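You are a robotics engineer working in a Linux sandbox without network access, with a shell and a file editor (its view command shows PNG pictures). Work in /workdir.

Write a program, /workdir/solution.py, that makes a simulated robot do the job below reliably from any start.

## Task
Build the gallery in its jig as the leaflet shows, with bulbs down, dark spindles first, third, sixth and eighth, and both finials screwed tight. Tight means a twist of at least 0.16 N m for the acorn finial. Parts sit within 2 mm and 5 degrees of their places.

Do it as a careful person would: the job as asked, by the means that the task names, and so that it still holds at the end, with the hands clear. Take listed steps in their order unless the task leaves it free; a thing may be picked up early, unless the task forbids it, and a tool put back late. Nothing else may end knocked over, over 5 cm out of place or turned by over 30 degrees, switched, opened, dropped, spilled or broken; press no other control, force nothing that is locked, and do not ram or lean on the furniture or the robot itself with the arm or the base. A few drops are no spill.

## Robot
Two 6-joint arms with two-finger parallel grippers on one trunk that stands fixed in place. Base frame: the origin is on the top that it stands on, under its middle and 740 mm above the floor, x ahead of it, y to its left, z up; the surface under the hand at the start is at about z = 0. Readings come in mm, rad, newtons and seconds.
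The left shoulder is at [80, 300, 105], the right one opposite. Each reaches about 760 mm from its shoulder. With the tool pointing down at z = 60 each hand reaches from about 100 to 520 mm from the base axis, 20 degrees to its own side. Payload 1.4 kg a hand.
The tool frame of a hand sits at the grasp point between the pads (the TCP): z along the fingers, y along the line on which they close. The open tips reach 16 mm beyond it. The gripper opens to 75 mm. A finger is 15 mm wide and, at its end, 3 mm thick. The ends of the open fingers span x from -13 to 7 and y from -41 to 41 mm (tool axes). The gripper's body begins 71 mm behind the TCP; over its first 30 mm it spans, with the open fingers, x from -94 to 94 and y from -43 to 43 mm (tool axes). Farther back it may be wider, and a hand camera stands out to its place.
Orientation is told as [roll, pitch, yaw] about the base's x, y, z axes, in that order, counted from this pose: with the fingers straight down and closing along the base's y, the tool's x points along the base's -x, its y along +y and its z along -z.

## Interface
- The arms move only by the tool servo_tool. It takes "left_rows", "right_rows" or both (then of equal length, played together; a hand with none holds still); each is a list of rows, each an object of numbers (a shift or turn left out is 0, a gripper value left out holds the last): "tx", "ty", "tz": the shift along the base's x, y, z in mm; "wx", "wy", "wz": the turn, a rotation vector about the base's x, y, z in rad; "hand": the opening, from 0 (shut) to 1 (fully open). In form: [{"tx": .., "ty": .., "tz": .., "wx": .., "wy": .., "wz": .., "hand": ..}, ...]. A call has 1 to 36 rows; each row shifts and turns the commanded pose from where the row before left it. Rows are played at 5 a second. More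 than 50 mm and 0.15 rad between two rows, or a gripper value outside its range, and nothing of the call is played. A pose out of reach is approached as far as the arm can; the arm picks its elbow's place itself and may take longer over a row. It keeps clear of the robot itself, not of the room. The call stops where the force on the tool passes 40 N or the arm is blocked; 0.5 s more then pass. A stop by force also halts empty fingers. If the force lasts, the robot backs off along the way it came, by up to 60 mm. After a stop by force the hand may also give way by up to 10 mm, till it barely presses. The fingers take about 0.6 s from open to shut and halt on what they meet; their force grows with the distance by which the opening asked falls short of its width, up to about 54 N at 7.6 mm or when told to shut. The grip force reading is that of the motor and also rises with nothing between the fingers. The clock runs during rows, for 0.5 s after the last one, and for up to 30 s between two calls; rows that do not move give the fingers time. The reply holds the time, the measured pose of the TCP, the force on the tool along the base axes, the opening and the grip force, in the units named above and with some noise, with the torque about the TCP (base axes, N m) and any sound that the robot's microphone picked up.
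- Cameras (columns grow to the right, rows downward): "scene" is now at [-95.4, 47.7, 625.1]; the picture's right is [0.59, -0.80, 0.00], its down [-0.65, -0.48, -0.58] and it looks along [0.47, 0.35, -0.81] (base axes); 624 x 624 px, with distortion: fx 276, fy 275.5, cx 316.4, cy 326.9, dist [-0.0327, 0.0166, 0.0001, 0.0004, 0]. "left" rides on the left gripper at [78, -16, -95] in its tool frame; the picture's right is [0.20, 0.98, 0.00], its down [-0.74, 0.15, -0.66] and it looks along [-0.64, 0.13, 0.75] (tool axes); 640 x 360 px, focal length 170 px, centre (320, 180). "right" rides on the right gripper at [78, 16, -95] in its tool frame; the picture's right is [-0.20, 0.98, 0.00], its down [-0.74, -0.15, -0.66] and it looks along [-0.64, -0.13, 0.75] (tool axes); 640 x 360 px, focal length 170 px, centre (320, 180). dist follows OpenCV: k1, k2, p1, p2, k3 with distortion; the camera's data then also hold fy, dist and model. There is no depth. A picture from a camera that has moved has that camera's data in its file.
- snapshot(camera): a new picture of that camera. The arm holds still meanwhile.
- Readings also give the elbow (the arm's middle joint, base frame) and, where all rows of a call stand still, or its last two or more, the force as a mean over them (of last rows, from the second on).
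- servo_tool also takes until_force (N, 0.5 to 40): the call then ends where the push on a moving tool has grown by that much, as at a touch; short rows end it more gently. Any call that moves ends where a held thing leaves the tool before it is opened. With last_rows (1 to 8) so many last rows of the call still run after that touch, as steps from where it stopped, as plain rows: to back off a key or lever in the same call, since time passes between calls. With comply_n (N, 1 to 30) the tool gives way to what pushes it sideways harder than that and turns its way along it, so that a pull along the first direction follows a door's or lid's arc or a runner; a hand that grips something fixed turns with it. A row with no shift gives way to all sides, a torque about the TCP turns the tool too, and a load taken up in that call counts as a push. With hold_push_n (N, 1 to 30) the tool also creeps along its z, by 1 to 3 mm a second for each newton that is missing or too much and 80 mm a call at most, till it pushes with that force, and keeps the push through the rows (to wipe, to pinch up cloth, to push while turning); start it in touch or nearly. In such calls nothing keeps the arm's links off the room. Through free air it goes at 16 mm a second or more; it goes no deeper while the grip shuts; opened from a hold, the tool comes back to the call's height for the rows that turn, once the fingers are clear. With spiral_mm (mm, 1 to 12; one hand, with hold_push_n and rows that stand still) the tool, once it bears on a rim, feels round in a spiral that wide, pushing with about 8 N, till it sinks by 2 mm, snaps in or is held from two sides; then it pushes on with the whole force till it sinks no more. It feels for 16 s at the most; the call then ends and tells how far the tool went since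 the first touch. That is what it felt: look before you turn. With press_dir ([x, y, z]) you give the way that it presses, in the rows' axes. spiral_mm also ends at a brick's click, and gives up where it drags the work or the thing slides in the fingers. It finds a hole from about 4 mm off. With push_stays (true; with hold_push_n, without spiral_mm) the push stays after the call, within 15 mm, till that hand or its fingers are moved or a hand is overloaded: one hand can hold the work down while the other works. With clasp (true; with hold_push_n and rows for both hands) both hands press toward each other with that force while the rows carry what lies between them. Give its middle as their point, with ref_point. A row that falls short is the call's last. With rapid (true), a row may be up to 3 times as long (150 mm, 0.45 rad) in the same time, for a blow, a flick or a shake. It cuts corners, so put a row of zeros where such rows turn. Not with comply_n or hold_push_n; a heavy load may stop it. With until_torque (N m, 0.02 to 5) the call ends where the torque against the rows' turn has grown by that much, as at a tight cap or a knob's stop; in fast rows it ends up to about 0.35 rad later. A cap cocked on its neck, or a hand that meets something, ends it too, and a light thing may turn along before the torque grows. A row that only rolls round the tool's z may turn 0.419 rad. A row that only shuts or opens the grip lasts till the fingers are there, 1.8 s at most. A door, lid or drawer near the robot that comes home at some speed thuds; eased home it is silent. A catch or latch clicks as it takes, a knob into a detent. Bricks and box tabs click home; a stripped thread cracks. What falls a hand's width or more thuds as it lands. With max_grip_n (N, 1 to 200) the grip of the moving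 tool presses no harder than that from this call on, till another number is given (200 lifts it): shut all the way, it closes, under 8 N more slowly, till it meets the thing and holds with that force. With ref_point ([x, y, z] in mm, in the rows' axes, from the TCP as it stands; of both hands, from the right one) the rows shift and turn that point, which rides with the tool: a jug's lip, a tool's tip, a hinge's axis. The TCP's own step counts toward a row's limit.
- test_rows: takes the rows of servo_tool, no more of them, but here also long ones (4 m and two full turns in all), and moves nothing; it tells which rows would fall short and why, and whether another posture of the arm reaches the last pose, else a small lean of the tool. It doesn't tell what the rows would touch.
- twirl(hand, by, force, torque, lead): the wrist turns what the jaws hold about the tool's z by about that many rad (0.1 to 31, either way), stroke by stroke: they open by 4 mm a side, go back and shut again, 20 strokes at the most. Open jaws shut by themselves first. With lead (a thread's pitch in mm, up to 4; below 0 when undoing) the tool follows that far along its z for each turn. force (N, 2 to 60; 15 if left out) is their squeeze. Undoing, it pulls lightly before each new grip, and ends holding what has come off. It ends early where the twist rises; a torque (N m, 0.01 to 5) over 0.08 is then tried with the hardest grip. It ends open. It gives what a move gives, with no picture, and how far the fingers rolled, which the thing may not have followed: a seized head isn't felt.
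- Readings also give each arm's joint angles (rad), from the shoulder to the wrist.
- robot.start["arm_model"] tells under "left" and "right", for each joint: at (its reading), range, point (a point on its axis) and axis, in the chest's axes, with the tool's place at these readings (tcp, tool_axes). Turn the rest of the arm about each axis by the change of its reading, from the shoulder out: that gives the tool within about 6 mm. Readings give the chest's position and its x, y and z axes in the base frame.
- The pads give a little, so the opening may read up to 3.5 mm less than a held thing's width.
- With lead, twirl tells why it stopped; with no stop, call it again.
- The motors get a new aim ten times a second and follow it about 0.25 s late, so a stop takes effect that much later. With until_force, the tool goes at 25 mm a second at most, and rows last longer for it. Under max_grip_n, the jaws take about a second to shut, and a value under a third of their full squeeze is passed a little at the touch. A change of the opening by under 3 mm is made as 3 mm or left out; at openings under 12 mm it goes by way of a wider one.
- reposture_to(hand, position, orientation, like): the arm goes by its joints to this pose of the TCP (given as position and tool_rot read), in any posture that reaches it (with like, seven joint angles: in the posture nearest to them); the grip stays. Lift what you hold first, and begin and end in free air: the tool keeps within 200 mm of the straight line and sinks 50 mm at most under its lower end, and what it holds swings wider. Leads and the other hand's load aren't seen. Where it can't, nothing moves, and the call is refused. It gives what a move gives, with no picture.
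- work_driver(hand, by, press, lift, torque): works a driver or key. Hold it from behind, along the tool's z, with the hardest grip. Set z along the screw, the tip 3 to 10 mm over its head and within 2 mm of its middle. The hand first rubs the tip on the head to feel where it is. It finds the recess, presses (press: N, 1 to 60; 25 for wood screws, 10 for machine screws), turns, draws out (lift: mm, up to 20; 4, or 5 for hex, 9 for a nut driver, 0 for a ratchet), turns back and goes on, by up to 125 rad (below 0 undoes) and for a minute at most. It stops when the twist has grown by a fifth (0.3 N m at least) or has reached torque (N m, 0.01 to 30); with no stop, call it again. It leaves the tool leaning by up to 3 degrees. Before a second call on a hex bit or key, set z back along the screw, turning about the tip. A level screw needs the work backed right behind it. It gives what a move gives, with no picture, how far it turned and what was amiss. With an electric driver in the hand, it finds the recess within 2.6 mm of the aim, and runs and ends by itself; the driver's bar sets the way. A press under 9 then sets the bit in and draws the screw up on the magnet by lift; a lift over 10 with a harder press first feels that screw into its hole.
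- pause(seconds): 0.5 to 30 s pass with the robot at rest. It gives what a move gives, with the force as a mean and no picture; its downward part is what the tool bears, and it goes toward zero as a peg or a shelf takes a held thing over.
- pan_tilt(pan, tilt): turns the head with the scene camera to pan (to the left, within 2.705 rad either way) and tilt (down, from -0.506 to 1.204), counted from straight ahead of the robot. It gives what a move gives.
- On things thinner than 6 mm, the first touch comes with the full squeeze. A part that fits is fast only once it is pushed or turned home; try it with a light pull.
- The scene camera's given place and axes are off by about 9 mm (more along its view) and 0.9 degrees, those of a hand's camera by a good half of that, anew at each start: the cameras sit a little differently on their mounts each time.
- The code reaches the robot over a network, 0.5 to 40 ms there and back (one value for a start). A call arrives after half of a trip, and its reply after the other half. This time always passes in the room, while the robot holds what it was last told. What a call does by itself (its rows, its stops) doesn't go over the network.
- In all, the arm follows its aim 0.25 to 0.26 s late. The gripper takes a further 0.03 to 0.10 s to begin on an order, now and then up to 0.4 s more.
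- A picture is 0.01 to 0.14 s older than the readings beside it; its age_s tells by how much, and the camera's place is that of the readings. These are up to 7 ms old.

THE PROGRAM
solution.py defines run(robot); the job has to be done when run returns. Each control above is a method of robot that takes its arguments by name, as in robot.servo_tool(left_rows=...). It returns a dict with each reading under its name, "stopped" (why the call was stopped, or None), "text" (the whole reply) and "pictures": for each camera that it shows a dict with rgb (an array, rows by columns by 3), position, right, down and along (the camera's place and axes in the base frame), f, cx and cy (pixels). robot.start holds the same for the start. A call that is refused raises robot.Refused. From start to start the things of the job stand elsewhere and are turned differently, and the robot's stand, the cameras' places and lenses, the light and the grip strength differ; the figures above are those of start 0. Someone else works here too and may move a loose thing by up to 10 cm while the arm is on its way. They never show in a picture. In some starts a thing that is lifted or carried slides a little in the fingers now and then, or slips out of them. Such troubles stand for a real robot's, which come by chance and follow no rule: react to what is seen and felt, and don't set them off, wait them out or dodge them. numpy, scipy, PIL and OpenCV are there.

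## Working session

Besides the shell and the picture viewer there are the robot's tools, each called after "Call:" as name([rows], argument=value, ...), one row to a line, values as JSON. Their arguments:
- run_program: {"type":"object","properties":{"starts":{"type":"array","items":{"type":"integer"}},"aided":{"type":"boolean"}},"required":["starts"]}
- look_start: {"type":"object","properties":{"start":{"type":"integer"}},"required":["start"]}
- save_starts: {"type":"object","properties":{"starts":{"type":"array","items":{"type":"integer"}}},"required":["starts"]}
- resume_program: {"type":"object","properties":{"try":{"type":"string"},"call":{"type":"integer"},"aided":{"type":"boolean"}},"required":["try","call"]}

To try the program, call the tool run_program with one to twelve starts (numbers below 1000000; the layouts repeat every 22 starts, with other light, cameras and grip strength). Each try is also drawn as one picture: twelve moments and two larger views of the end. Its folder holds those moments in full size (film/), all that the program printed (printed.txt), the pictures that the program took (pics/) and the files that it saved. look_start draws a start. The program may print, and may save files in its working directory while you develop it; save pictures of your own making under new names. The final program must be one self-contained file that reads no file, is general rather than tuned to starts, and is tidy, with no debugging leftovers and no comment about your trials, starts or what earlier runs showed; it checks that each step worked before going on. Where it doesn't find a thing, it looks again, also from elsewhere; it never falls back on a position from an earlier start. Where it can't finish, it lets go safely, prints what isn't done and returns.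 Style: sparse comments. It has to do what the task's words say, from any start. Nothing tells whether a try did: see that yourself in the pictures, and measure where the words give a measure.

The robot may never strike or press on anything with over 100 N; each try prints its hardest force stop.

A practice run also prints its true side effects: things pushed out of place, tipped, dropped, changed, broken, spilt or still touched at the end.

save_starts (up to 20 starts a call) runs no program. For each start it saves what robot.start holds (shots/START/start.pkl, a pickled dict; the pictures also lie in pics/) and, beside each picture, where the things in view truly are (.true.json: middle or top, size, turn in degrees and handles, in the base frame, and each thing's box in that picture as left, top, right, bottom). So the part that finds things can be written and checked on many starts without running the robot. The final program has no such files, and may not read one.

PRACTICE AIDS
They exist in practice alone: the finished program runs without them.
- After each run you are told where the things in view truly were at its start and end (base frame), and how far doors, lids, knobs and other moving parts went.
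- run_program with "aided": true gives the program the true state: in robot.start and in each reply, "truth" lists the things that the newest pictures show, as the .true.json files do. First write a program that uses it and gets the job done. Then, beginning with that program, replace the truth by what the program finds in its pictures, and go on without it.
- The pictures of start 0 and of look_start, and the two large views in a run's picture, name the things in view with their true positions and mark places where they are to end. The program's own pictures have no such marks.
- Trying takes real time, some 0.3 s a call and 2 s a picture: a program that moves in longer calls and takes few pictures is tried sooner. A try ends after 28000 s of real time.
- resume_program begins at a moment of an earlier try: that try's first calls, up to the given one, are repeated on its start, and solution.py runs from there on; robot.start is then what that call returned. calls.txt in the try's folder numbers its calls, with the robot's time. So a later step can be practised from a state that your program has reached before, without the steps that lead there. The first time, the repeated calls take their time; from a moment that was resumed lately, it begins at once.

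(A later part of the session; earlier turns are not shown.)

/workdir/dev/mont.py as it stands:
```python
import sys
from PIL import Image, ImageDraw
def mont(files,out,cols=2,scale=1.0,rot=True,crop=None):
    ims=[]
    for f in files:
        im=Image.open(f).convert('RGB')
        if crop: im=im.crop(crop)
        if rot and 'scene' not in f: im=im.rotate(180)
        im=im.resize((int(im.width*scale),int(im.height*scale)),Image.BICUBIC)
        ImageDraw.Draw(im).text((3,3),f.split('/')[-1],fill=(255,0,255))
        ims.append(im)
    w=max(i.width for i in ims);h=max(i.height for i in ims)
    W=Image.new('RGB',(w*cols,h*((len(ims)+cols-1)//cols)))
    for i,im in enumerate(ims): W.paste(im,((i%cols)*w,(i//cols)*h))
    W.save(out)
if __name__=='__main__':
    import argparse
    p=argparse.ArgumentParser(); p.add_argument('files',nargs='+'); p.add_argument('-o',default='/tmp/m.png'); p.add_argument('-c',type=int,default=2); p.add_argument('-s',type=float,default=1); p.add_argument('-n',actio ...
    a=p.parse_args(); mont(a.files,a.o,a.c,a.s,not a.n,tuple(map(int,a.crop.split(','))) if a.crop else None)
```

View /tmp/m.png

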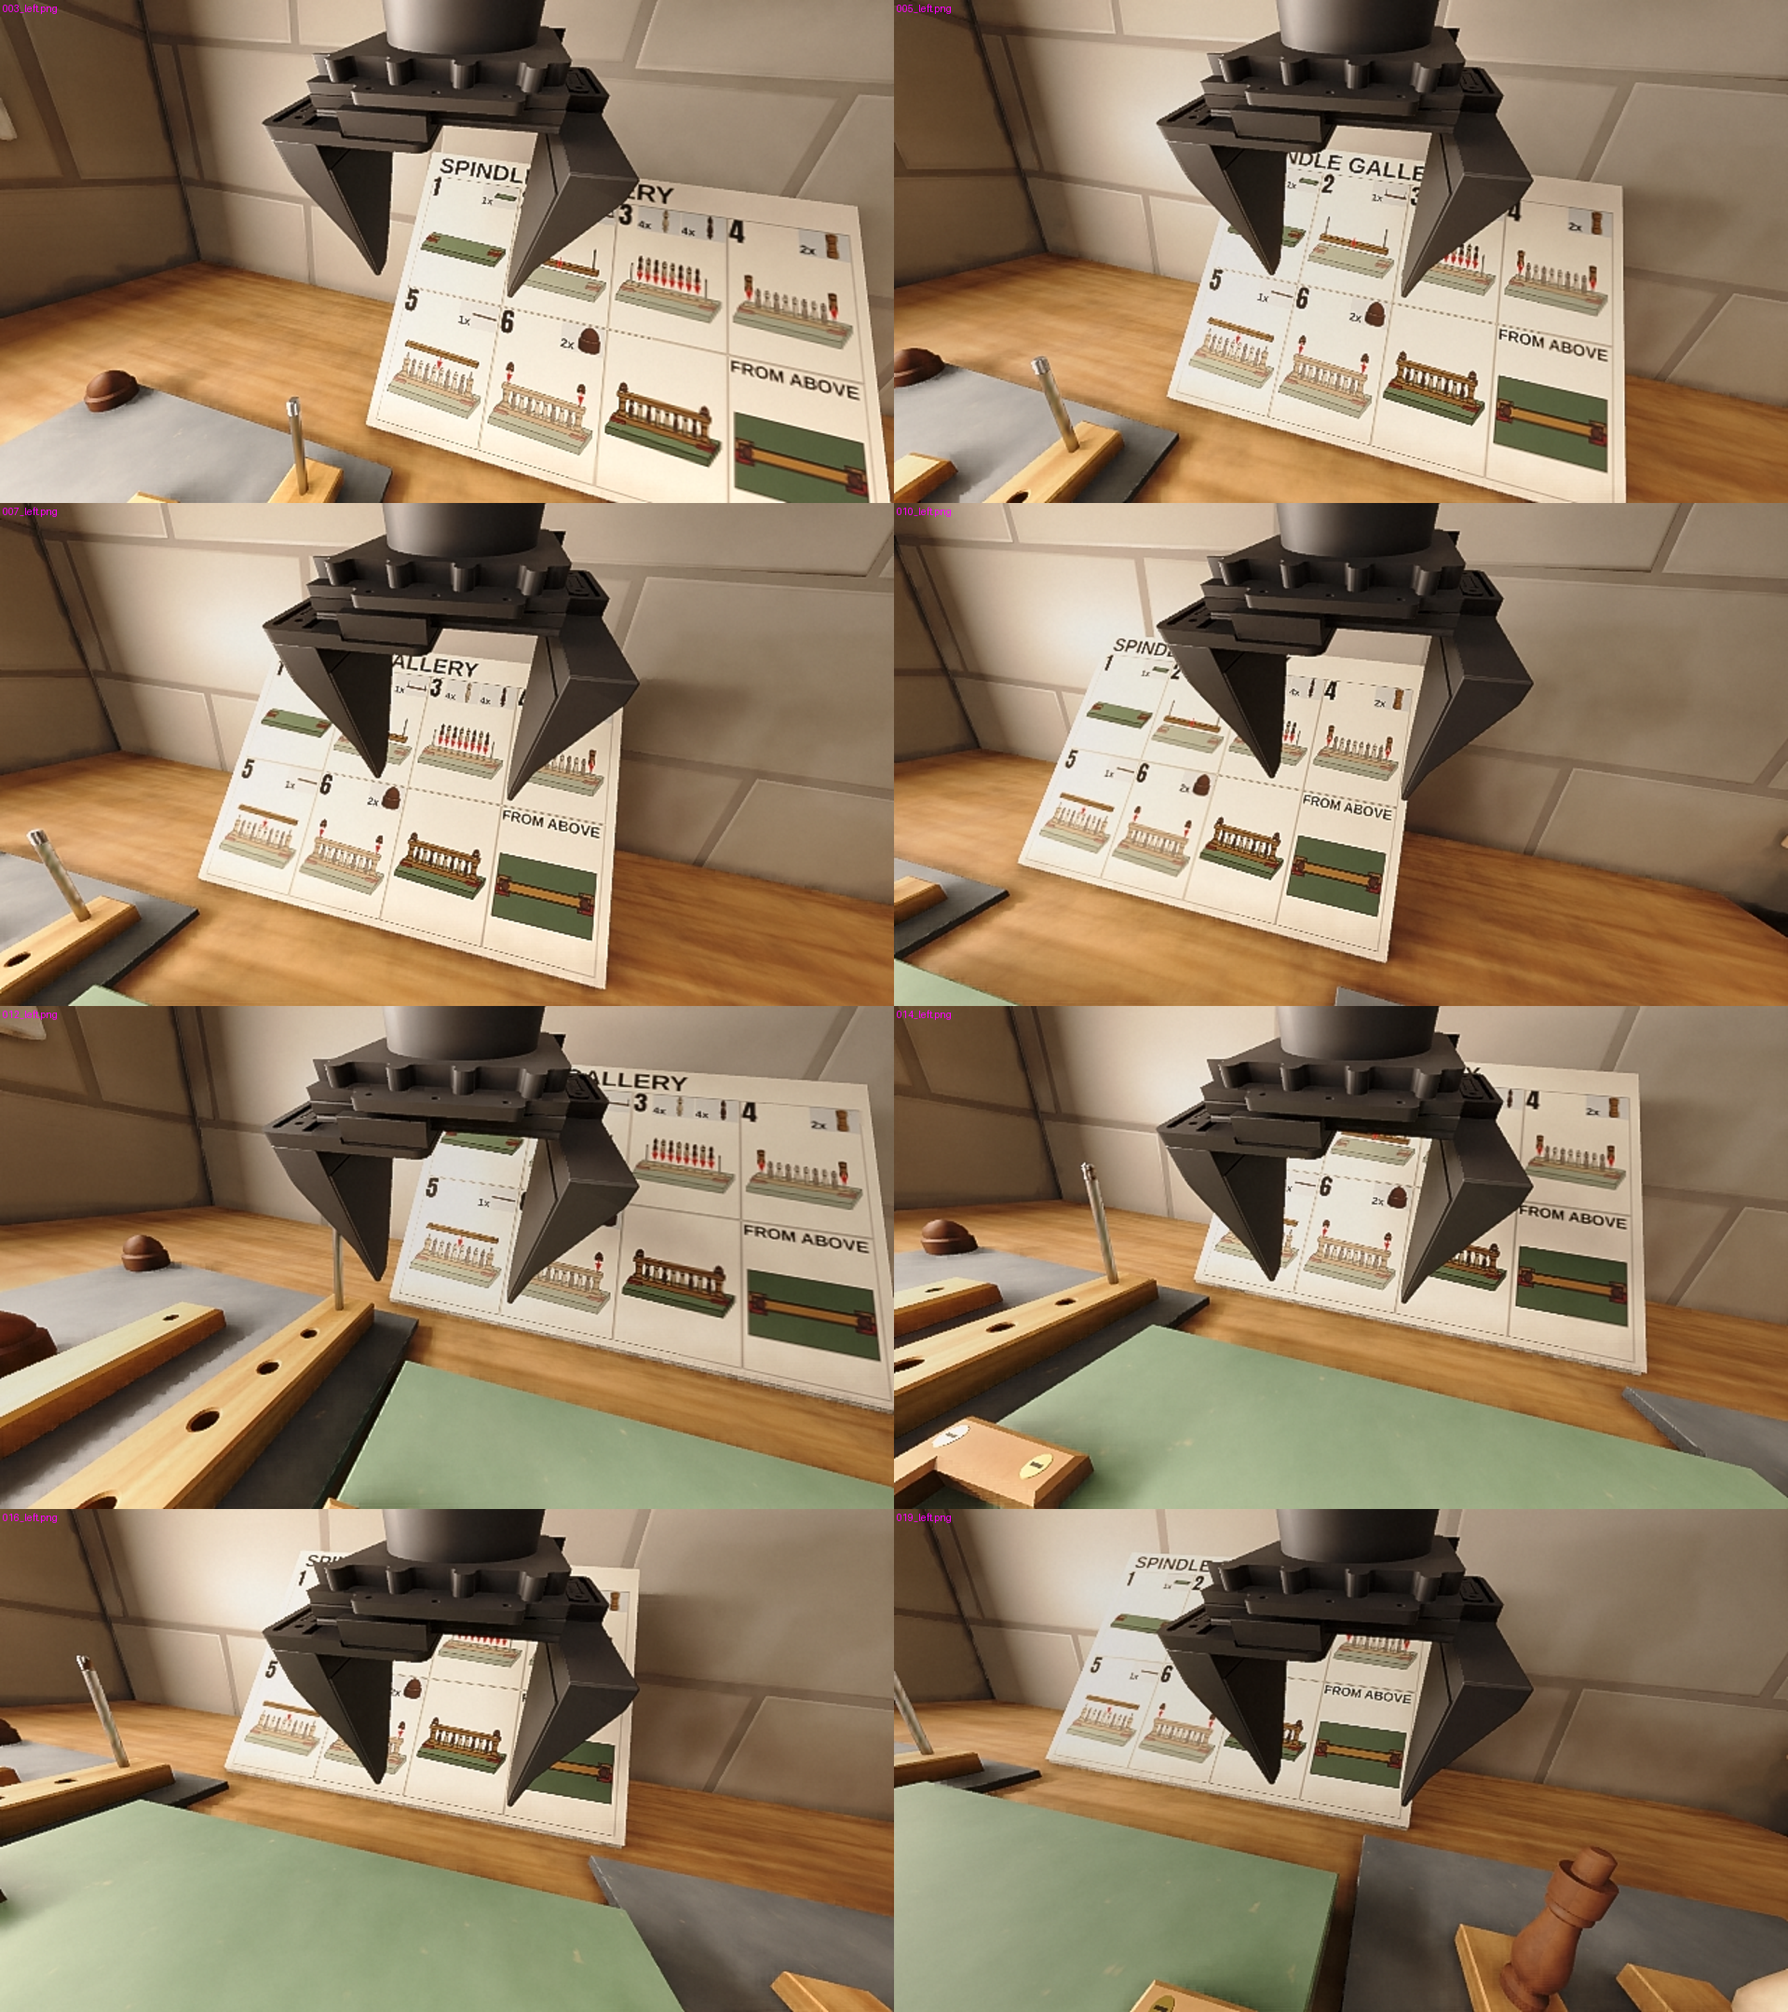

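```bash
cd /workdir/runs/004_start1/pics; python3 /workdir/dev/mont.py 022_left.png 024_left.png 028_left.png 030_left.png 034_left.png 036_left.png -s 1.2; python3 - <<'EOF'
from PIL import Image
im=Image.open('003_left.png').rotate(180).crop((270,130,640,360)).resize((1480,920),Image.LANCZOS); im.save('/tmp/l.png')
EOF
```

```text
(no output)
```

View /tmp/m.png

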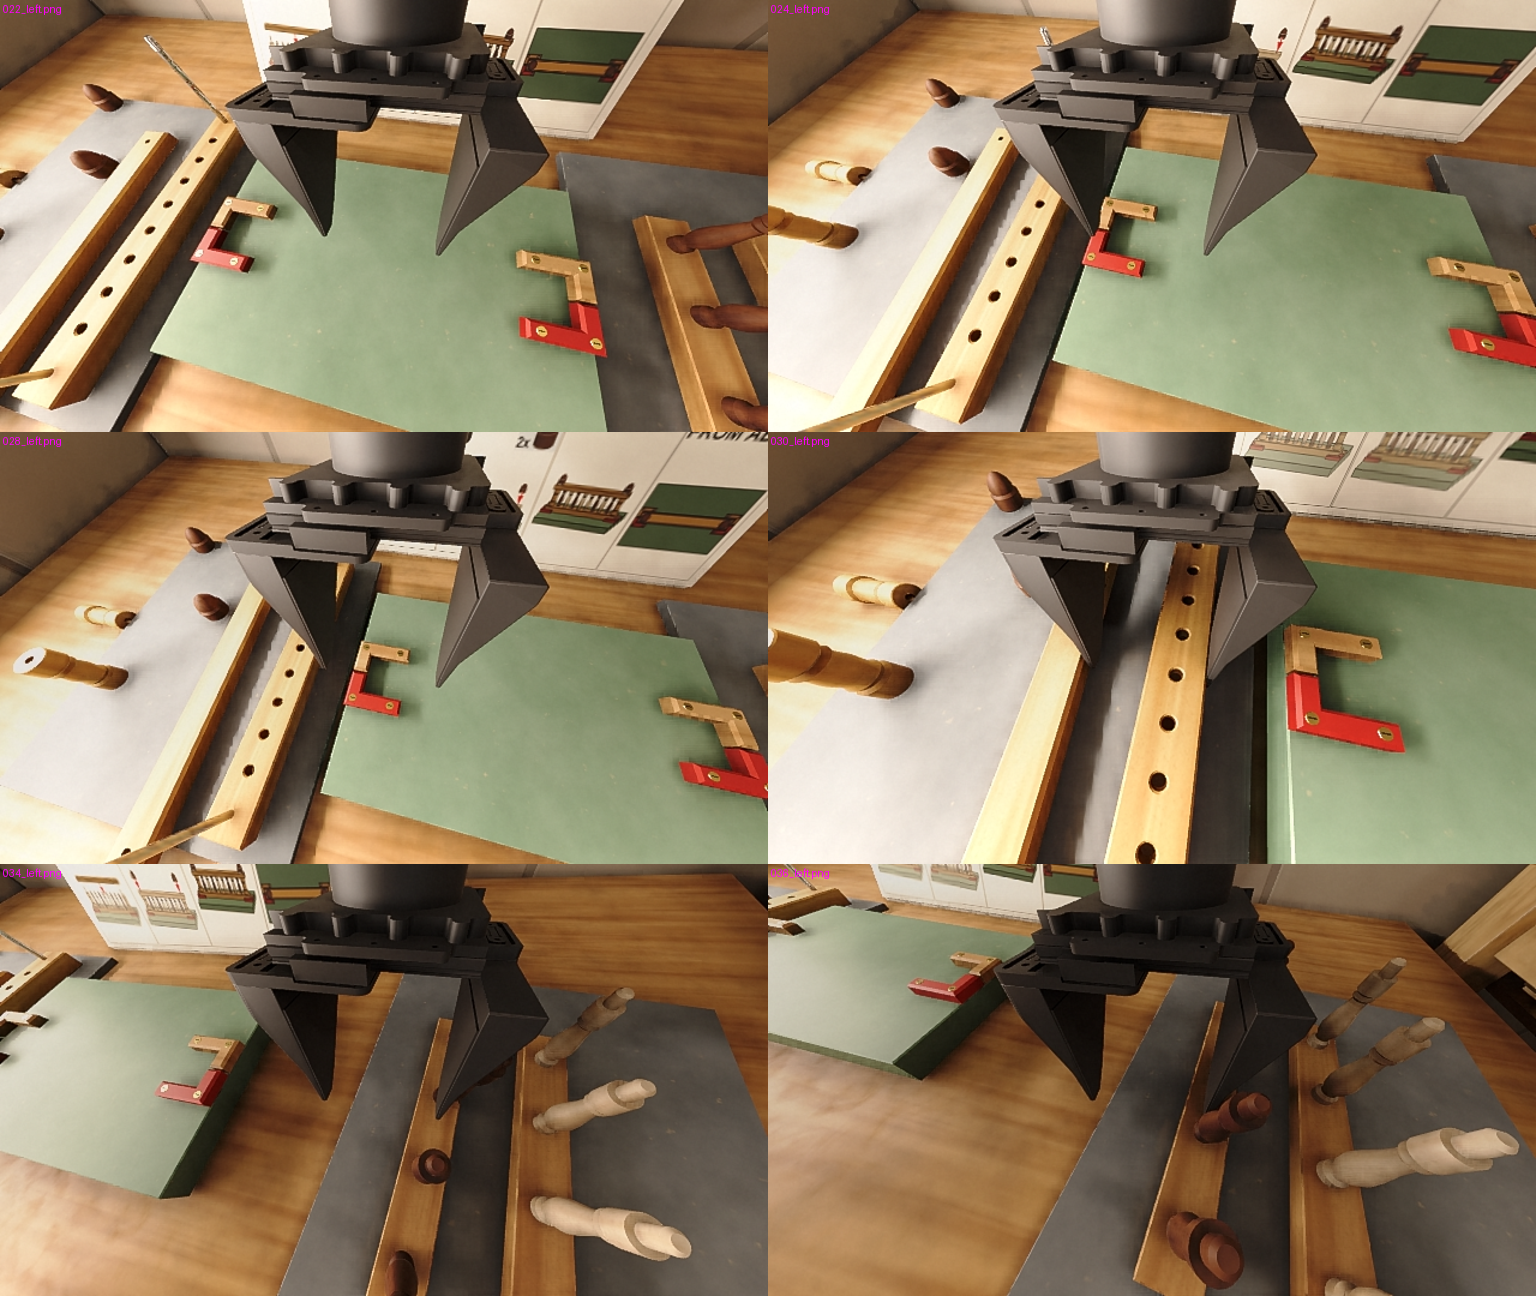

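View /tmp/l.png

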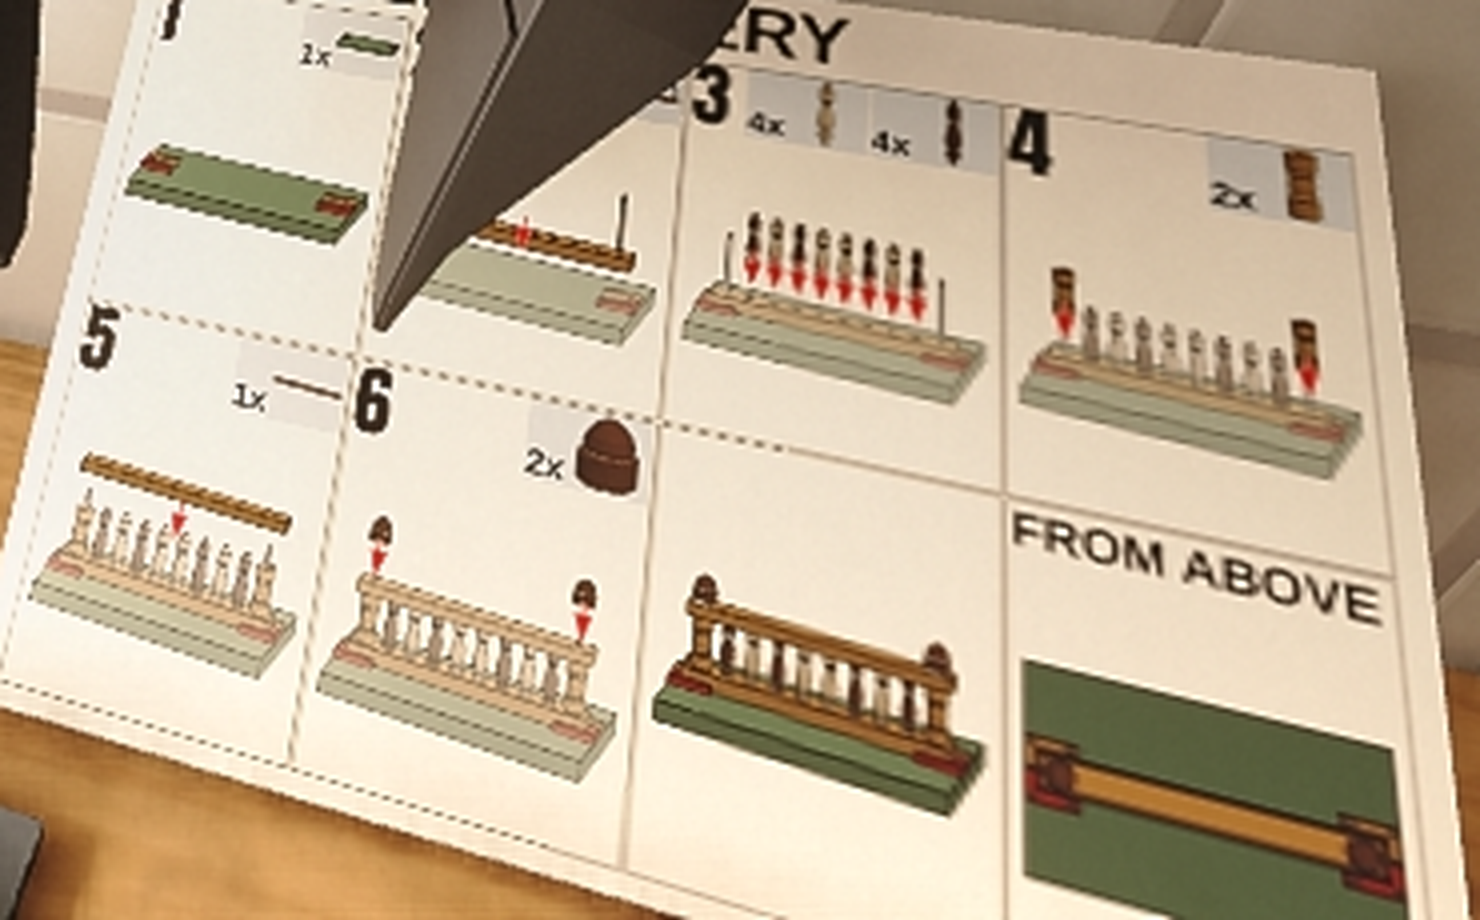

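```bash
cd /workdir; cat > dev/kin0.py <<'EOF'
import numpy as np, pickle, json
from scipy.spatial.transform import Rotation as Ro
R0=np.diag([-1.,1.,-1.])
def rot(rpy): return Ro.from_euler('xyz',rpy).as_matrix()@R0
def Rx(a): c,s=np.cos(a),np.sin(a); return np.array([[1,0,0],[0,c,-s],[0,s,c]])
def Ry(a): c,s=np.cos(a),np.sin(a); return np.array([[c,0,s],[0,1,0],[-s,0,c]])
def Rz(a): c,s=np.cos(a),np.sin(a); return np.array([[c,-s,0],[s,c,0],[0,0,1]])
LO=np.array([-2.583,-1.535,0.035,-1.535,0.035,-2.059]); HI=np.array([3.019,2.059,3.054,1.535,3.106,2.059])
G=dict(bx=60.,by=300.,sx=20.,sz=105.,l1=264.,l2=245.,o2=60.,l4=74.,tx=44.,tz=166.3,ty=0.)
def fk(q,s,G=G,full=False):
    b=np.array([G['bx'],s*G['by'],0]); R=Rz(-s*q[0]); P=[b]; Ax=[np.array([0,0,-s*1.])]
    p=b+R@[G['sx'],0,G['sz']]; P.append(p); Ax.append(R[:,1]); R=R@Ry(q[1])
    p=p+R@[0,0,G['l1']]; P.append(p); Ax.append(R[:,1]); R=R@Ry(q[2])
    p=p+R@[-G['o2'],0,G['l2']]; P.append(p); Ax.append(R[:,1]); R=R@Ry(q[3])
    p=p+R@[0,0,G['l4']]; P.append(p); Ax.append(-s*R[:,0]); R=R@Rx(-s*(q[4]-np.pi/2))
    P.append(p); Ax.append(-s*R[:,2]); R=R@Rz(-s*q[5])
    p=p+R@[G['tx'],s*G['ty'],G['tz']]
    if full: return p,R,np.array(P),np.array(Ax)
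    return p,R
def jac(q,s):
    p,R,P,Ax=fk(q,s,full=True)
    return np.vstack([np.cross(Ax,p-P).T,Ax.T])
def ik(p,R,s):
    w=np.array(p)-R@[G['tx'],s*G['ty'],G['tz']]-[G['bx'],s*G['by'],G['sz']]
    az=np.arctan2(w[1],w[0]); M=Rz(-az)@R
    phi=np.arctan2(M[0,2],M[2,2])%(2*np.pi)
    a=np.arcsin(-M[1,2]); N=Rx(-a)@Ry(-phi)@M
    q6=-s*np.arctan2(N[1,0],N[0,0])
    x=np.hypot(w[0],w[1])-G['sx']-G['l4']*np.sin(phi); z=w[2]-G['l4']*np.cos(phi)
    l1=G['l1']; l2=np.hypot(G['l2'],G['o2']); c=(x*x+z*z-l1*l1-l2*l2)/(2*l1*l2)
    if abs(c)>1: return None
    e=np.arccos(c); q2=np.arctan2(x,z)-np.arctan2(l2*np.sin(e),l1+l2*c); q3=e+np.arctan2(G['o2'],G['l2'])
    return np.array([-s*az,q2,q3,phi-q2-q3,np.pi/2-s*a,q6])
def ok(q,m=0.02): return q is not None and (q>LO+m).all() and (q<HI-m).all()
def q6(r,h): return np.array(r[h+'_joint angles'])[[0,1,3,4,5,6]]
LOG=[]
class A:
    def __init__(s,robot,h):
        s.r=robot; s.h=h; s.s=1 if h=='left' else -1; s.last=robot.start; s.sync()
    def sync(s):
        s.p=np.array(s.last[s.h+'_position']); s.R=rot(s.last[s.h+'_tool_rot'])
    def play(s,poses,hand=None,**k):
        for i in range(0,len(poses),36):
            rows=[]
            for p,R in poses[i:i+36]:
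                d=p-s.p; w=Ro.from_matrix(R@s.R.T).as_rotvec(); s.p,s.R=np.array(p,float),R
                row=dict(zip(['tx','ty','tz','wx','wy','wz'],map(float,np.r_[d,w])))
                if hand is not None: row['hand']=hand
                rows.append(row)
            r=s.r.servo_tool(**{s.h+'_rows':rows},**k); s.last=r
            LOG.append(dict(h=s.h,cp=s.p,cR=s.R,r={a:b for a,b in r.items() if a!='pictures'}))
            if r['stopped'] or 'out of reach' in r['text']:
                print('STOP',r['stopped'],[l for l in r['text'].split('\n') if 'reach' in l]); s.sync(); break
        return r
    def line(s,p,R=None,hand=None,step=40,hold=0,**k):
        p=np.array(p,float); R=s.R if R is None else R
        d=p-s.p; w=Ro.from_matrix(R@s.R.T).as_rotvec()
        n=int(max(1,np.ceil(np.linalg.norm(d)/step),np.ceil(np.linalg.norm(w)/0.14)))
        return s.play([(s.p+d*t,Ro.from_rotvec(w*t).as_matrix()@s.R) for t in np.arange(1,n+1)/n]+[(p,R)]*hold,hand,**k)
    def joint(s,q,hand=None,hold=1,**k):
        q0=ik(s.p,s.R,s.s); n=1
        while True:
            ps=[fk(q0+(q-q0)*t,s.s) for t in np.arange(n+1)/n]
            if all(np.linalg.norm(a[0]-b[0])<45 and np.linalg.norm(Ro.from_matrix(a[1]@b[1].T).as_rotvec())<0.14 for a,b in zip(ps,ps[1:])): break
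            n+=1
        return s.play(ps[1:]+ps[-1:]*hold,hand,**k)
    def to(s,p,rpy,**k):
        q=ik(p,rot(rpy),s.s)
        if not ok(q): print('unreachable',p,rpy,q); return None
        return s.joint(q,**k)
    def snap(s,cam=None):
        r=s.r.snapshot(camera=cam or s.h)
        LOG.append(dict(h=s.h,cp=s.p,cR=s.R,snap=cam or s.h,r=dict(r),last={a:b for a,b in s.last.items() if a!='pictures'}))
        return r
def dump(): pickle.dump(LOG,open('log.pkl','wb'))
EOF
cat > /tmp/t.py <<'EOF'
import sys; sys.path.insert(0,'/workdir/dev')
from kin0 import *
for st in (0,7,15):
    p=pickle.load(open(f'/workdir/shots/{st}/start.pkl','rb'))
    for h,s in (('left',1),('right',-1)):
        q=q6(p,h); a,R=fk(q,s)
        print(a-p[h+'_position'],Ro.from_matrix(R@rot(p[h+'_tool_rot']).T).as_rotvec().round(4),(ik(a,R,s)-q).round(6))
for z in (20,60,100,140,180,220,260):
    print(z,[(int(np.degrees(t)),[ (min(L),max(L)) for L in [[r for r in range(60,760,5) if ok(ik([60+r,300,z],rot([0,-t,0]),1))]] if L]) for t in np.radians([-30,-15,0,15,30,45])])
EOF
python3 /tmp/t.py
cat dev/kin0.py > solution.py; cat >> solution.py <<'EOF'
def run(robot):
    a=A(robot,'left'); rng=np.random.default_rng(0)
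    r=a.line(a.p); print(r['text'])
    a.to([350,300,130],[0,-0.2,0])
    q0=ik(a.p,a.R,1)
    for j in range(6):
        for d in list(np.arange(1,9))+list(np.arange(7,-9,-1))+list(np.arange(-7,1)):
            q=q0.copy(); q[j]+=d*0.003
            a.joint(q,hold=0)
    for i in range(60):
        q=np.array([rng.uniform(-0.8,0.8),rng.uniform(-0.2,0.8),rng.uniform(0.6,1.7),rng.uniform(0.5,1.45),rng.uniform(1.0,2.1),rng.uniform(-1.8,1.8)])
        p,R=fk(q,1)
        if p[2]<200 or p[0]>470 or p[1]>750: continue
        a.joint(q,hold=2)
    print(robot.test_rows(left_rows=[{'tz':500}])['text'])
    print(robot.test_rows(left_rows=[{'tz':1}]))
    dump()
EOF
```

```text
[ 0.17704144 -0.19003045  0.20818329] [0.0002 0.0005 0.001 ] [-0. -0.  0. -0.  0. -0.]
[ 0.15863648 -0.49099949 -0.03778936] [-0.0002  0.0005 -0.001 ] [ 0.  0. -0.  0.  0.  0.]
[0.22051172 0.28571384 0.08387971] [ 0.0001 -0.0005  0.001 ] [ 0. -0.  0. -0.  0.  0.]
[ 0.20277869 -0.69236706 -0.63619176] [-0.0002  0.0005 -0.001 ] [-0. -0.  0.  0.  0. -0.]
[-0.12171099 -0.27703658  0.05954818] [ 0.0002  0.0005 -0.001 ] [-0.  0.  0. -0.  0. -0.]
[ 0.42085536 -0.34240726 -0.10985366] [-0.0002 -0.0006 -0.001 ] [ 0.  0. -0.  0.  0.  0.]
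20 [(-29, [(60, 285)]), (-14, [(60, 380)]), (0, [(60, 460)]), (14, [(60, 530)]), (29, [(60, 595)]), (45, [(130, 660)])]
60 [(-29, [(60, 235)]), (-14, [(60, 340)]), (0, [(60, 440)]), (14, [(60, 515)]), (29, [(60, 580)]), (45, [(105, 650)])]
100 [(-29, []), (-14, [(60, 285)]), (0, [(60, 405)]), (14, [(60, 495)]), (29, [(60, 565)]), (45, [(90, 635)])]
140 [(-29, []), (-14, []), (0, [(95, 355)]), (14, [(65, 465)]), (29, [(60, 545)]), (45, [(90, 615)])]
180 [(-29, []), (-14, []), (0, []), (14, [(110, 425)]), (29, [(75, 515)]), (45, [(90, 595)])]
220 [(-29, []), (-14, []), (0, []), (14, [(185, 350)]), (29, [(105, 485)]), (45, [(90, 565)])]
260 [(-29, []), (-14, []), (0, []), (14, []), (29, [(150, 435)]), (45, [(90, 530)])]
```

Call:
run_program(starts=[1])

```text
start 1: the program ran to its end; ended at 215 s after 218 calls; force stops 0; side effects: none; picture: runs/005_start1/film.png
truly, at the start (base frame, mm): gallery jig middle [335.0, 330.0, 18.0], turned -90.0 degrees; gallery foot rail middle [335.0, 550.0, 62.0], turned 0.0 degrees; gallery top rail middle [294.0, 627.0, 17.0], turned 4.0 degrees; end post middle [279.0, 749.0, 39.0], turned -148.0 degrees; end post middle [346.0, 820.0, 11.0], turned 1.0 degrees; dark spindle middle [235.0, 90.0, 51.0], turned -90.0 degrees; dark spindle middle [290.0, 90.0, 51.0], turned -90.0 degrees; dark spindle middle [345.0, 90.0, 51.0], turned -90.0 degrees; dark spindle middle [400.0, 90.0, 51.0], turned -90.0 degrees; pale spindle middle [235.0, 15.0, 51.0], turned -90.0 degrees; pale spindle middle [290.0, 15.0, 51.0], turned -90.0 degrees; pale spindle middle [345.0, 15.0, 51.0], turned -90.0 degrees; pale spindle middle [400.0, 15.0, 51.0], turned -90.0 degrees; acorn finial middle [381.0, 683.0,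 25.0], turned 93.0 degrees; acorn finial middle [483.0, 766.0, 25.0], turned 1.0 degrees; gallery leaflet middle [625.0, 330.0, 133.0], turned -90.0 degrees
truly, at the end (base frame, mm): gallery jig middle [335.0, 330.0, 18.0], turned -90.0 degrees; gallery foot rail middle [335.0, 550.0, 62.0], turned 0.0 degrees; gallery top rail middle [294.0, 627.0, 17.0], turned 4.0 degrees; dark spindle middle [235.0, 90.0, 51.0], turned -90.0 degrees; dark spindle middle [290.0, 90.0, 51.0], turned -90.0 degrees; dark spindle middle [345.0, 90.0, 51.0], turned -90.0 degrees; dark spindle middle [400.0, 90.0, 51.0], turned -90.0 degrees; pale spindle middle [235.0, 15.0, 51.0], turned -90.0 degrees; pale spindle middle [290.0, 15.0, 51.0], turned -90.0 degrees; pale spindle middle [345.0, 15.0, 51.0], turned -90.0 degrees; pale spindle middle [400.0, 15.0, 51.0], turned -90.0 degrees; acorn finial middle [381.0, 683.0, 25.0], turned 93.0 degrees; acorn finial middle [483.0, 766.0, 25.0], turned 1.0 degrees; left gallery parts board middle [335.0, 645.0, 5.0], turned -90.0 degrees; gallery leaflet middle [625.0, 330.0, 133.0], turned -90.0 degrees; right gallery parts board middle [335.0, 15.0, 11.0], turned -90.0 degrees
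time: 0.8
left_position: [398.7, 297.1, 131.8]
left_tool_rot: [-0.005, -0.003, 0.004]
left_ft_force: [-0.8, 0.2, 0.5]
left_mean force: [-0.17, -0.16, -0.38]
left_wrist_torque: [-0.02, -0.01, 0.01]
left_grip_width: 75.0
left_grasp_force: 0.1
left_joint angles: [0.005, 0.435, 0.0, 1.267, 1.436, 1.566, 0.009]
left_elbow: [191.0, 298.8, 345.0]
right_position: [399.5, -297.5, 130.8]
right_tool_rot: [0.003, -0.007, -0.005]
right_ft_force: [0.1, 0.5, -0.2]
right_mean force: [0.1, 0.45, -0.09]
right_wrist_torque: [0.02, 0.03, 0.0]
right_grip_width: 75.0
right_grasp_force: 0.1
right_joint angles: [0.005, 0.435, 0.0, 1.271, 1.431, 1.567, 0.009]
right_elbow: [190.8, -299.0, 345.0]
left joints allow a turn about the tool's z of: [2.094, -2.094]
chest position: [0.1, 0.0, 105.1]
chest axes: [[1.0, 0.0, 0.0], [0.0, 1.0, 0.0], [0.0, 0.0, 1.0]]
head pan, tilt: [0.648, 0.771]
left hand would fall short: row 1 (row 1: joint 4 at its end (1 is at the shoulder); short by 460.0 mm and 0.0 rad; no clear posture reaches the last pose from here)
{'stopped': None, 'text': 'every row is in reach', 'every row is in reach': '', 'pictures': {}}
```

```bash
cd /workdir; ls runs/005_start1; cat > /tmp/t.py <<'EOF'
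import sys; sys.path.insert(0,'/workdir/dev')
from kin0 import *
np.set_printoptions(linewidth=200,suppress=True,precision=2)
L=pickle.load(open('/workdir/runs/005_start1/log.pkl','rb'))
D=[]
for e in L:
    r=e['r']; qc=ik(e['cp'],e['cR'],1); qm=ik(r['left_position'],rot(r['left_tool_rot']),1); q=q6(r,'left')
    J=jac(q,1); W=np.r_[np.array(r['left_ft_force'])*1e-3,r['left_wrist_torque']]
    D.append((qc,q,J.T@W,r['time'],qm))
q0=D[1][0]
for j in range(6):
    seg=D[2+32*j:2+32*(j+1)]
    print('joint',j+1)
    print(' cmd ',np.array([(d[0]-q0)[j]*1e3 for d in seg]).round(0).astype(int))
    print(' meas',np.array([(d[1]-q0)[j]*1e3 for d in seg]).round(0).astype(int))
    print(' tau ',np.array([d[2][j] for d in seg]))
prev=D[193][0]
for d in D[194:]:
    print(np.sign(d[0]-prev).astype(int),((d[1]-d[0])*1e3).round(0),d[2], round(d[3],1)); prev=d[0]
EOF
python3 /tmp/t.py
```

```text
calls.txt
film
film.png
log.pkl
pics
printed.txt
solution.py
joint 1
 cmd  [  3   6   9  12  15  18  21  24  21  18  15  12   9   6   3   0  -3  -6  -9 -12 -15 -18 -21 -24 -21 -18 -15 -12  -9  -6  -3   0]
 meas [  0   3   5  10  12  16  19  21  19  17  12   9  10   7   3  -2  -5  -7 -10 -16 -16 -17 -21 -23 -21 -19 -16 -10 -10  -7  -3   0]
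 tau  [-0.03 -0.27 -0.16  0.1  -0.09 -0.03 -0.05  0.13 -0.03  0.18  0.15  0.22  0.2   0.36  0.23 -0.18  0.21  0.14  0.2   0.11  0.17  0.12  0.18  0.34  0.13  0.02 -0.14  0.1   0.05 -0.22  0.11 -0.16]
joint 2
 cmd  [  3   6   9  12  15  18  21  24  21  18  15  12   9   6   3   0  -3  -6  -9 -12 -15 -18 -21 -24 -21 -18 -15 -12  -9  -6  -3   0]
 meas [  2   2   4   6  13  13  22  22  20  22  22  16  16   4   4   4   6  -6  -6  -6  -6 -19 -20 -20 -22 -20 -22 -17 -15 -12  -1  -1]
 tau  [ 0.06 -0.38  0.28 -0.37  0.53 -0.23 -0.33 -0.23 -0.23  0.15  0.62  0.26  0.66 -0.18  0.55  0.51  0.44 -0.27  0.11  0.35 -0.05 -0.05  0.27  0.49 -0.47 -0.04 -0.26  0.57 -0.03 -0.56 -0.06 -0.51]
joint 3
 cmd  [  3   6   9  12  15  18  21  24  21  18  15  12   9   6   3   0  -3  -6  -9 -12 -15 -18 -21 -24 -21 -18 -15 -12  -9  -6  -3   0]
 meas [  1  10  13   8  13  17  22  26  20  15  15   6   8   5  -1   3  -1  -4  -8 -15 -18 -15 -20 -27 -25 -22 -13 -13  -6  -6  -4   5]
 tau  [-0.15 -0.55 -0.27  1.27 -1.11 -0.49 -0.69  0.64  1.28  1.02 -0.05  0.99 -1.27  0.35  1.64 -0.4   0.61 -0.28  0.99  1.43  1.01 -0.84  1.08  1.48 -0.21 -0.76 -1.31 -0.61  1.4   1.75 -0.93 -1.36]
joint 4
 cmd  [  3   6   9  12  15  18  21  24  21  18  15  12   9   6   3   0  -3  -6  -9 -12 -15 -18 -21 -24 -21 -18 -15 -12  -9  -6  -3   0]
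 meas [  1   1   1  15  15  16  15  15  16  16  16  16   8   6   6  -3  -3  -3  -5  -5 -15 -17 -17 -26 -26 -24 -15 -15 -15  -6  -5  -5]
 tau  [ 0.05 -0.42 -0.73 -0.98 -0.68  0.05 -0.89  0.34  0.95  0.59  0.61  0.71 -0.58  0.1   0.66 -0.97  0.34  1.07 -0.5  -0.5  -0.75 -0.07  0.83 -0.58  0.72 -0.24  0.72 -0.52 -0.58  0.97 -0.23 -0.65]
joint 5
 cmd  [  3   6   9  12  15  18  21  24  21  18  15  12   9   6   3   0  -3  -6  -9 -12 -15 -18 -21 -24 -21 -18 -15 -12  -9  -6  -3   0]
 meas [  0   3   3   3  10  10  19  17  19  17  17  14  16   7   7   7  -2  -2  -4  -4 -11 -11 -18 -18 -18 -18 -16 -16 -12 -14  -5  -5]
 tau  [-0.13 -0.11 -0.02  0.01  0.1   0.06  0.07  0.    0.02  0.11 -0.09  0.09 -0.01 -0.11 -0.18  0.02 -0.17  0.02 -0.06  0.17  0.09  0.2  -0.    0.14  0.01  0.16 -0.11 -0.14 -0.13  0.17  0.21  0.01]
joint 6
 cmd  [  3   6   9  12  15  18  21  24  21  18  15  12   9   6   3   0  -3  -6  -9 -12 -15 -18 -21 -24 -21 -18 -15 -12  -9  -6  -3   0]
 meas [  2   2   5   3   7   7   7  10  10  10  10   9   9   7   7   7   3  -2  -2  -2  -9  -9 -19 -21 -21 -19 -19 -14 -14 -10 -10  -7]
 tau  [-0.06 -0.01 -0.03 -0.01 -0.02  0.01 -0.01 -0.01 -0.03 -0.01 -0.04 -0.02  0.01  0.11  0.01  0.07  0.05  0.03 -0.01  0.02  0.05  0.07  0.07  0.03  0.05 -0.04 -0.02  0.08 -0.03 -0.01 -0.04 -0.04]
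[ 1  1 -1 -1  1  1] [  8.   0.  -1.   4.   2. -11.] [-0.19  0.4   0.47  0.36  0.04 -0.11] 144.0
[ 1 -1  1  1  1 -1] [-5.  0.  2. -6. -6.  3.] [ 0.05 -0.08  0.09  0.13 -0.02 -0.01] 147.6
[-1  1 -1  1 -1 -1] [ -2. -13.  21. -17.   0.   4.] [ 0.08  0.67  1.22  1.12 -0.04  0.17] 149.9
[-1 -1  1  1 -1  1] [ 4.  2. -5. -6. 14. -1.] [-0.34 -1.04 -1.62 -1.11 -0.04  0.12] 153.0
[-1 -1  1 -1  1 -1] [ 0. -4. 10. -2. -1.  6.] [ 0.03  0.03 -0.39 -0.44 -0.04 -0.06] 156.7
[ 1  1 -1 -1  1  1] [-6. -1.  2. -0. -6. -5.] [ 0.21  1.13  1.47  1.19 -0.08 -0.17] 160.8
[ 1  1  1 -1  1 -1] [-10. -23.  45. -17. -13.   7.] [ 0.54  0.11 -0.11 -0.19 -0.23  0.08] 163.0
[ 1  1  1  1  1 -1] [-4. -3.  2. -8. -8.  0.] [-0.3  -0.68 -0.61 -0.24  0.17 -0.04] 166.9
[-1 -1 -1  1 -1  1] [  4.  -6.  23. -12.   5.  -6.] [ 0.12  0.64  0.53  0.28  0.03 -0.06] 172.6
[ 1 -1  1 -1  1 -1] [-0. -6. 15. -3. -2.  9.] [-0.22 -0.33 -1.12 -0.79  0.07 -0.03] 176.5
[-1  1 -1  1 -1 -1] [ -1.  -6.  11. -12.   3.   6.] [ 0.27  0.59  1.59  1.46 -0.09  0.24] 179.1
[-1 -1 -1 -1  1 -1] [ -8.  11. -29.  20. -14.   5.] [ 0.32  0.47  0.85  0.79 -0.2   0.17] 181.4
[-1 -1  1 -1 -1  1] [ 3.  1. -3.  4. 11. -6.] [-0.15 -0.13 -0.67 -0.47 -0.01  0.12] 186.7
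[-1  1 -1  1  1 -1] [  1.  -8.  17. -12.  -3.   6.] [ 0.21  0.78  1.31  1.22 -0.04  0.09] 190.0
[-1 -1  1 -1  1 -1] [ 0.  1.  1.  1. -8.  7.] [ 0.03  0.01 -0.17 -0.16 -0.05 -0.01] 192.5
[ 1  1 -1 -1  1  1] [  1.   8. -15.   9.   1.  -8.] [ 0.23  0.59  1.58  1.24 -0.08 -0.21] 195.9
[-1 -1 -1 -1 -1 -1] [  4.   5. -17.  11.   7.   6.] [ 0.36  0.95  1.25  0.86 -0.13  0.12] 199.2
[ 1  1 -1  1  1  1] [ -3.   3. -10.   2.  -3.  -5.] [ 0.23  0.08  0.35  0.43 -0.09 -0.09] 202.7
[-1 -1  1 -1 -1 -1] [ 2.  1. -1.  2.  8.  8.] [-0.   -0.9  -1.44 -1.23 -0.   -0.08] 206.0
[ 1 -1  1 -1 -1  1] [-1.  4. -8.  8.  7. -8.] [ 0.17  0.42  0.87  0.59 -0.13 -0.14] 209.7
[-1  1 -1  1 -1 -1] [  3. -15.  19. -14.  12.   8.] [ 0.69  0.48  1.18  1.04 -0.17 -0.13] 211.7
[-1 -1  1  1  1 -1] [  3.  -7.   8. -10.  -4.  11.] [-0.11 -0.14 -0.85 -0.75  0.02 -0.1 ] 215.4
```

```bash
cd /workdir; cat > /tmp/t.py <<'EOF'
import sys; sys.path.insert(0,'/workdir/dev')
from kin0 import *
np.set_printoptions(linewidth=200,suppress=True,precision=1)
L=pickle.load(open('/workdir/runs/005_start1/log.pkl','rb'))
def err(e):
    r=e['r']; return np.r_[np.array(r['left_position'])-e['cp'],1e3*Ro.from_matrix(rot(r['left_tool_rot'])@e['cR'].T).as_rotvec()]
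for j in range(6):
    E=np.array([err(e) for e in L[2+32*j:2+32*(j+1)]]); print(j,E.mean(0),E.std(0))
for e in L[34:66]+L[194:]:
    print(e['cp'],err(e),e['r']['left_ft_force'],e['r']['time'])
EOF
python3 /tmp/t.py
```

```text
0 [ 0.   0.2 -0.  -0.6  2.   0.9] [0.3 0.3 0.4 1.1 1.3 2.6]
1 [ 0.1  0.2 -0.4 -0.2 -0.8  2.2] [0.4 0.4 0.7 0.9 3.4 1.3]
2 [ 0.2  0.2 -0.2  0.1 -0.1  2. ] [0.4 0.3 0.5 0.9 2.4 1.3]
3 [-0.2 -0.1 -0.3 -0.9  0.2  1.1] [0.6 0.3 0.4 1.2 3.6 1.4]
4 [ 0.3  0.3 -0.2 -0.1 -0.3  2.7] [0.6 0.8 0.4 4.8 2.2 1.5]
5 [ 0.2  0.1 -0.1 -2.9 -0.6 -0.7] [0.2 0.5 0.2 1.8 1.4 6.2]
[350.1 300.  129.2] [ 0.4  0.1  0.6  0.  -2.   2. ] [0.2, -0.2, -0.4] 25.4
[350.1 300.  128.4] [-0.1  0.2  0.4  0.  -3.   2. ] [0.4, -0.2, 1.4] 26.1
[350.2 300.  127.6] [-0.4 -0.1 -0.1  0.  -5.   2. ] [-4.1, 0.3, -1.5] 27.0
[350.3 300.  126.8] [-0.1  0.1  0.2  0.  -8.   2. ] [0.1, 0.5, 1.4] 27.7
[350.3 300.  125.9] [ 0.2  0.4 -0.2 -2.  -4.   2.6] [-3.7, 0.3, -2.2] 28.4
[350.4 300.  125.1] [-0.   0.9  0.3 -1.9 -7.   4.6] [0.2, -0.2, 0.9] 29.1
[350.5 300.  124.3] [-0.2 -0.3 -0.   0.   1.   0. ] [1.0, 1.0, 1.4] 29.9
[350.5 300.  123.5] [-0.4 -0.2  0.3  0.  -2.   0. ] [0.2, 0.5, 1.1] 30.6
[350.5 300.  124.3] [-0.5 -0.2 -0.4  0.   1.   0. ] [2.0, 1.3, 1.0] 31.3
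[350.4 300.  125.1] [ 0.1  0.4 -0.7 -0.   2.   2. ] [-1.2, 0.0, -0.7] 32.0
[350.3 300.  125.9] [ 0.7  0.1 -0.2 -0.   3.   2. ] [-2.8, -0.1, -2.6] 32.7
[350.3 300.  126.8] [ 0.6 -0.2 -0.9  2.   3.   0.4] [2.2, 1.3, -0.8] 33.4
[350.2 300.  127.6] [ 0.6 -0.6 -0.9  2.   4.   0.4] [-0.3, 0.8, -2.6] 34.1
[350.1 300.  128.4] [ 0.3  0.4 -0.5  0.  -2.   2. ] [1.5, 0.1, 0.9] 34.9
[350.1 300.  129.2] [ 0.3  0.6 -1.2 -0.   1.   2. ] [0.9, -0.8, -2.0] 35.6
[350. 300. 130.] [ 0.4  0.6 -1.1 -0.   3.   2. ] [0.6, -0.3, -1.9] 36.3
[349.9 300.  130.8] [ 0.9  0.6 -1.  -0.   4.   4. ] [-0.8, 0.1, -1.8] 37.0
[349.8 300.  131.6] [ 0.1  0.3 -0.   0.  -2.   2. ] [3.1, 0.0, 1.4] 37.7
[349.8 300.  132.4] [ 0.7 -0.1 -0.  -0.   0.   2. ] [-0.1, 0.1, -0.4] 38.4
[349.7 300.  133.2] [ 0.8 -0.1 -0.8 -0.   3.   2. ] [0.6, 0.1, -1.3] 39.1
[349.6 300.  134. ] [ 0.9 -0.1 -1.1  0.   4.   0. ] [3.8, -0.1, 0.7] 39.8
[349.5 300.  134.9] [-0.2  0.7 -1.2 -0.   0.   3. ] [1.1, -0.7, 0.3] 40.5
[349.4 300.  135.7] [-0.   0.5 -1.6 -0.   1.   2. ] [2.7, -0.4, -0.7] 41.3
[349.3 300.  136.5] [ 0.5  0.6 -1.7 -0.   2.   4. ] [0.8, -0.3, -1.8] 42.0
[349.4 300.  135.7] [-0.   0.1 -0.9 -0.   1.   2. ] [3.8, -0.4, 2.2] 42.7
[349.5 300.  134.9] [-0.1  0.3 -0.2  0.  -2.   2. ] [2.5, -0.1, 0.5] 43.4
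[349.6 300.  134. ] [-0.7  0.6 -0.3  0.  -3.   4. ] [2.2, 0.5, 1.3] 44.1
[349.7 300.  133.2] [-0.3  0.6  0.4 -1.  -4.   3.8] [-4.0, -0.9, -2.7] 44.9
[349.8 300.  132.4] [-0.4  1.   0.9 -1.9 -4.   4.6] [-1.1, -0.4, 0.0] 45.6
[349.8 300.  131.6] [-0.1  0.7  0.8 -1.9 -7.   3.6] [-0.2, 0.4, 2.1] 46.4
[349.9 300.  130.8] [ 0.4  0.1 -0.3 -0.   0.   2. ] [0.2, -0.6, 0.2] 47.1
[350. 300. 130.] [ 0.2 -0.2 -0.2  0.  -3.   2. ] [0.4, 0.2, 2.1] 47.8
[439.7 227.1 671.2] [-0.4 -2.6 -1.3  9.3  5.9 -2.2] [-0.2, 0.7, -1.6] 144.0
[419.7 134.4 386. ] [ 1.1  0.1 -0.1 -5.8 -1.4 -2.2] [-0.6, 0.2, -0.2] 147.6
[467.8 203.5 402.7] [-0.2  0.6  0.9 -7.9 -8.3  3.7] [-2.8, 0.4, -3.9] 149.9
[404.  176.5 311.4] [ 2.   0.1  0.2 10.1 -8.3  0.8] [2.9, -0.2, 4.7] 153.0
[422.8 386.9 380.7] [-0.5 -0.3 -1.7 -6.2  3.1  2.2] [1.5, 0.3, 1.2] 156.7
[416.2 289.4 519.2] [-0.   1.1 -0.7  3.2  1.  -2.2] [-1.2, -0.5, -5.1] 160.8
[383.1  73.5 552.5] [-0.3  2.  -4.5 -2.2  9.5 -3.4] [-0.1, -1.6, 0.8] 163.0
[439.   90.2 298.9] [  0.8  -0.8   1.1 -10.7  -2.9  -2.5] [0.5, 0.6, 1.6] 166.9
[397.2 533.9 453.4] [ 1.3  0.3 -2.7  2.   5.6 -2.4] [0.4, -0.1, -1.4] 172.6
[380.3   5.8 305.2] [-1.5  0.4 -2.8 -2.1  9.5  2.5] [2.4, -1.5, 2.3] 176.5
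[388.8  72.8 249.8] [ 1.1  0.5  0.1 -4.6 -5.   6.1] [-4.6, 2.3, -3.5] 179.1
[414.3 159.5 485.2] [-0.4  1.1  0.7 -4.5  7.2 -3.5] [-1.9, 0.0, -3.1] 181.4
[368.4 168.6 247.1] [ 0.   0.4 -1.1 10.2  0.2 -2.7] [1.9, -0.5, 1.3] 186.7
[438.6 444.2 428.6] [-0.2 -1.  -0.  -4.6 -4.1  1.2] [-2.4, -1.5, -4.5] 190.0
[305.  546.9 255.3] [  0.9  -1.5  -0.9 -11.4  -5.4   1.7] [0.5, 0.4, 0.3] 192.5
[462.1 143.6 247.2] [ 0.8 -0.6  1.6  4.8 -1.3 -7. ] [-4.0, 1.1, -2.8] 195.9
[452.5 258.8 538.9] [-1.  -0.8  1.9 -6.   0.8  2. ] [-0.9, -0.9, -3.5] 199.2
[430.1 -11.6 370.9] [ 0.7  0.9  2.5 -1.3 -6.4 -1.6] [-1.5, 0.7, -1.2] 202.7
[448.  170.4 416.9] [-0.4 -0.1 -1.  -2.6  6.1  6.6] [2.5, -0.9, 4.6] 206.0
[318.6 -58.5 488.8] [ 2.   0.3 -0.4  7.7 -5.4  7.8] [-1.3, 1.1, -2.7] 209.7
[417.8  -5.8 349.6] [-1.3 -0.2  1.3 -1.9 -3.9  7.2] [-3.9, 1.3, -3.5] 211.7
[337.3 485.5 203. ] [ 1.3 -1.6 -0.3 -1.9 -8.3  7.1] [2.2, 1.8, 1.3] 215.4
```

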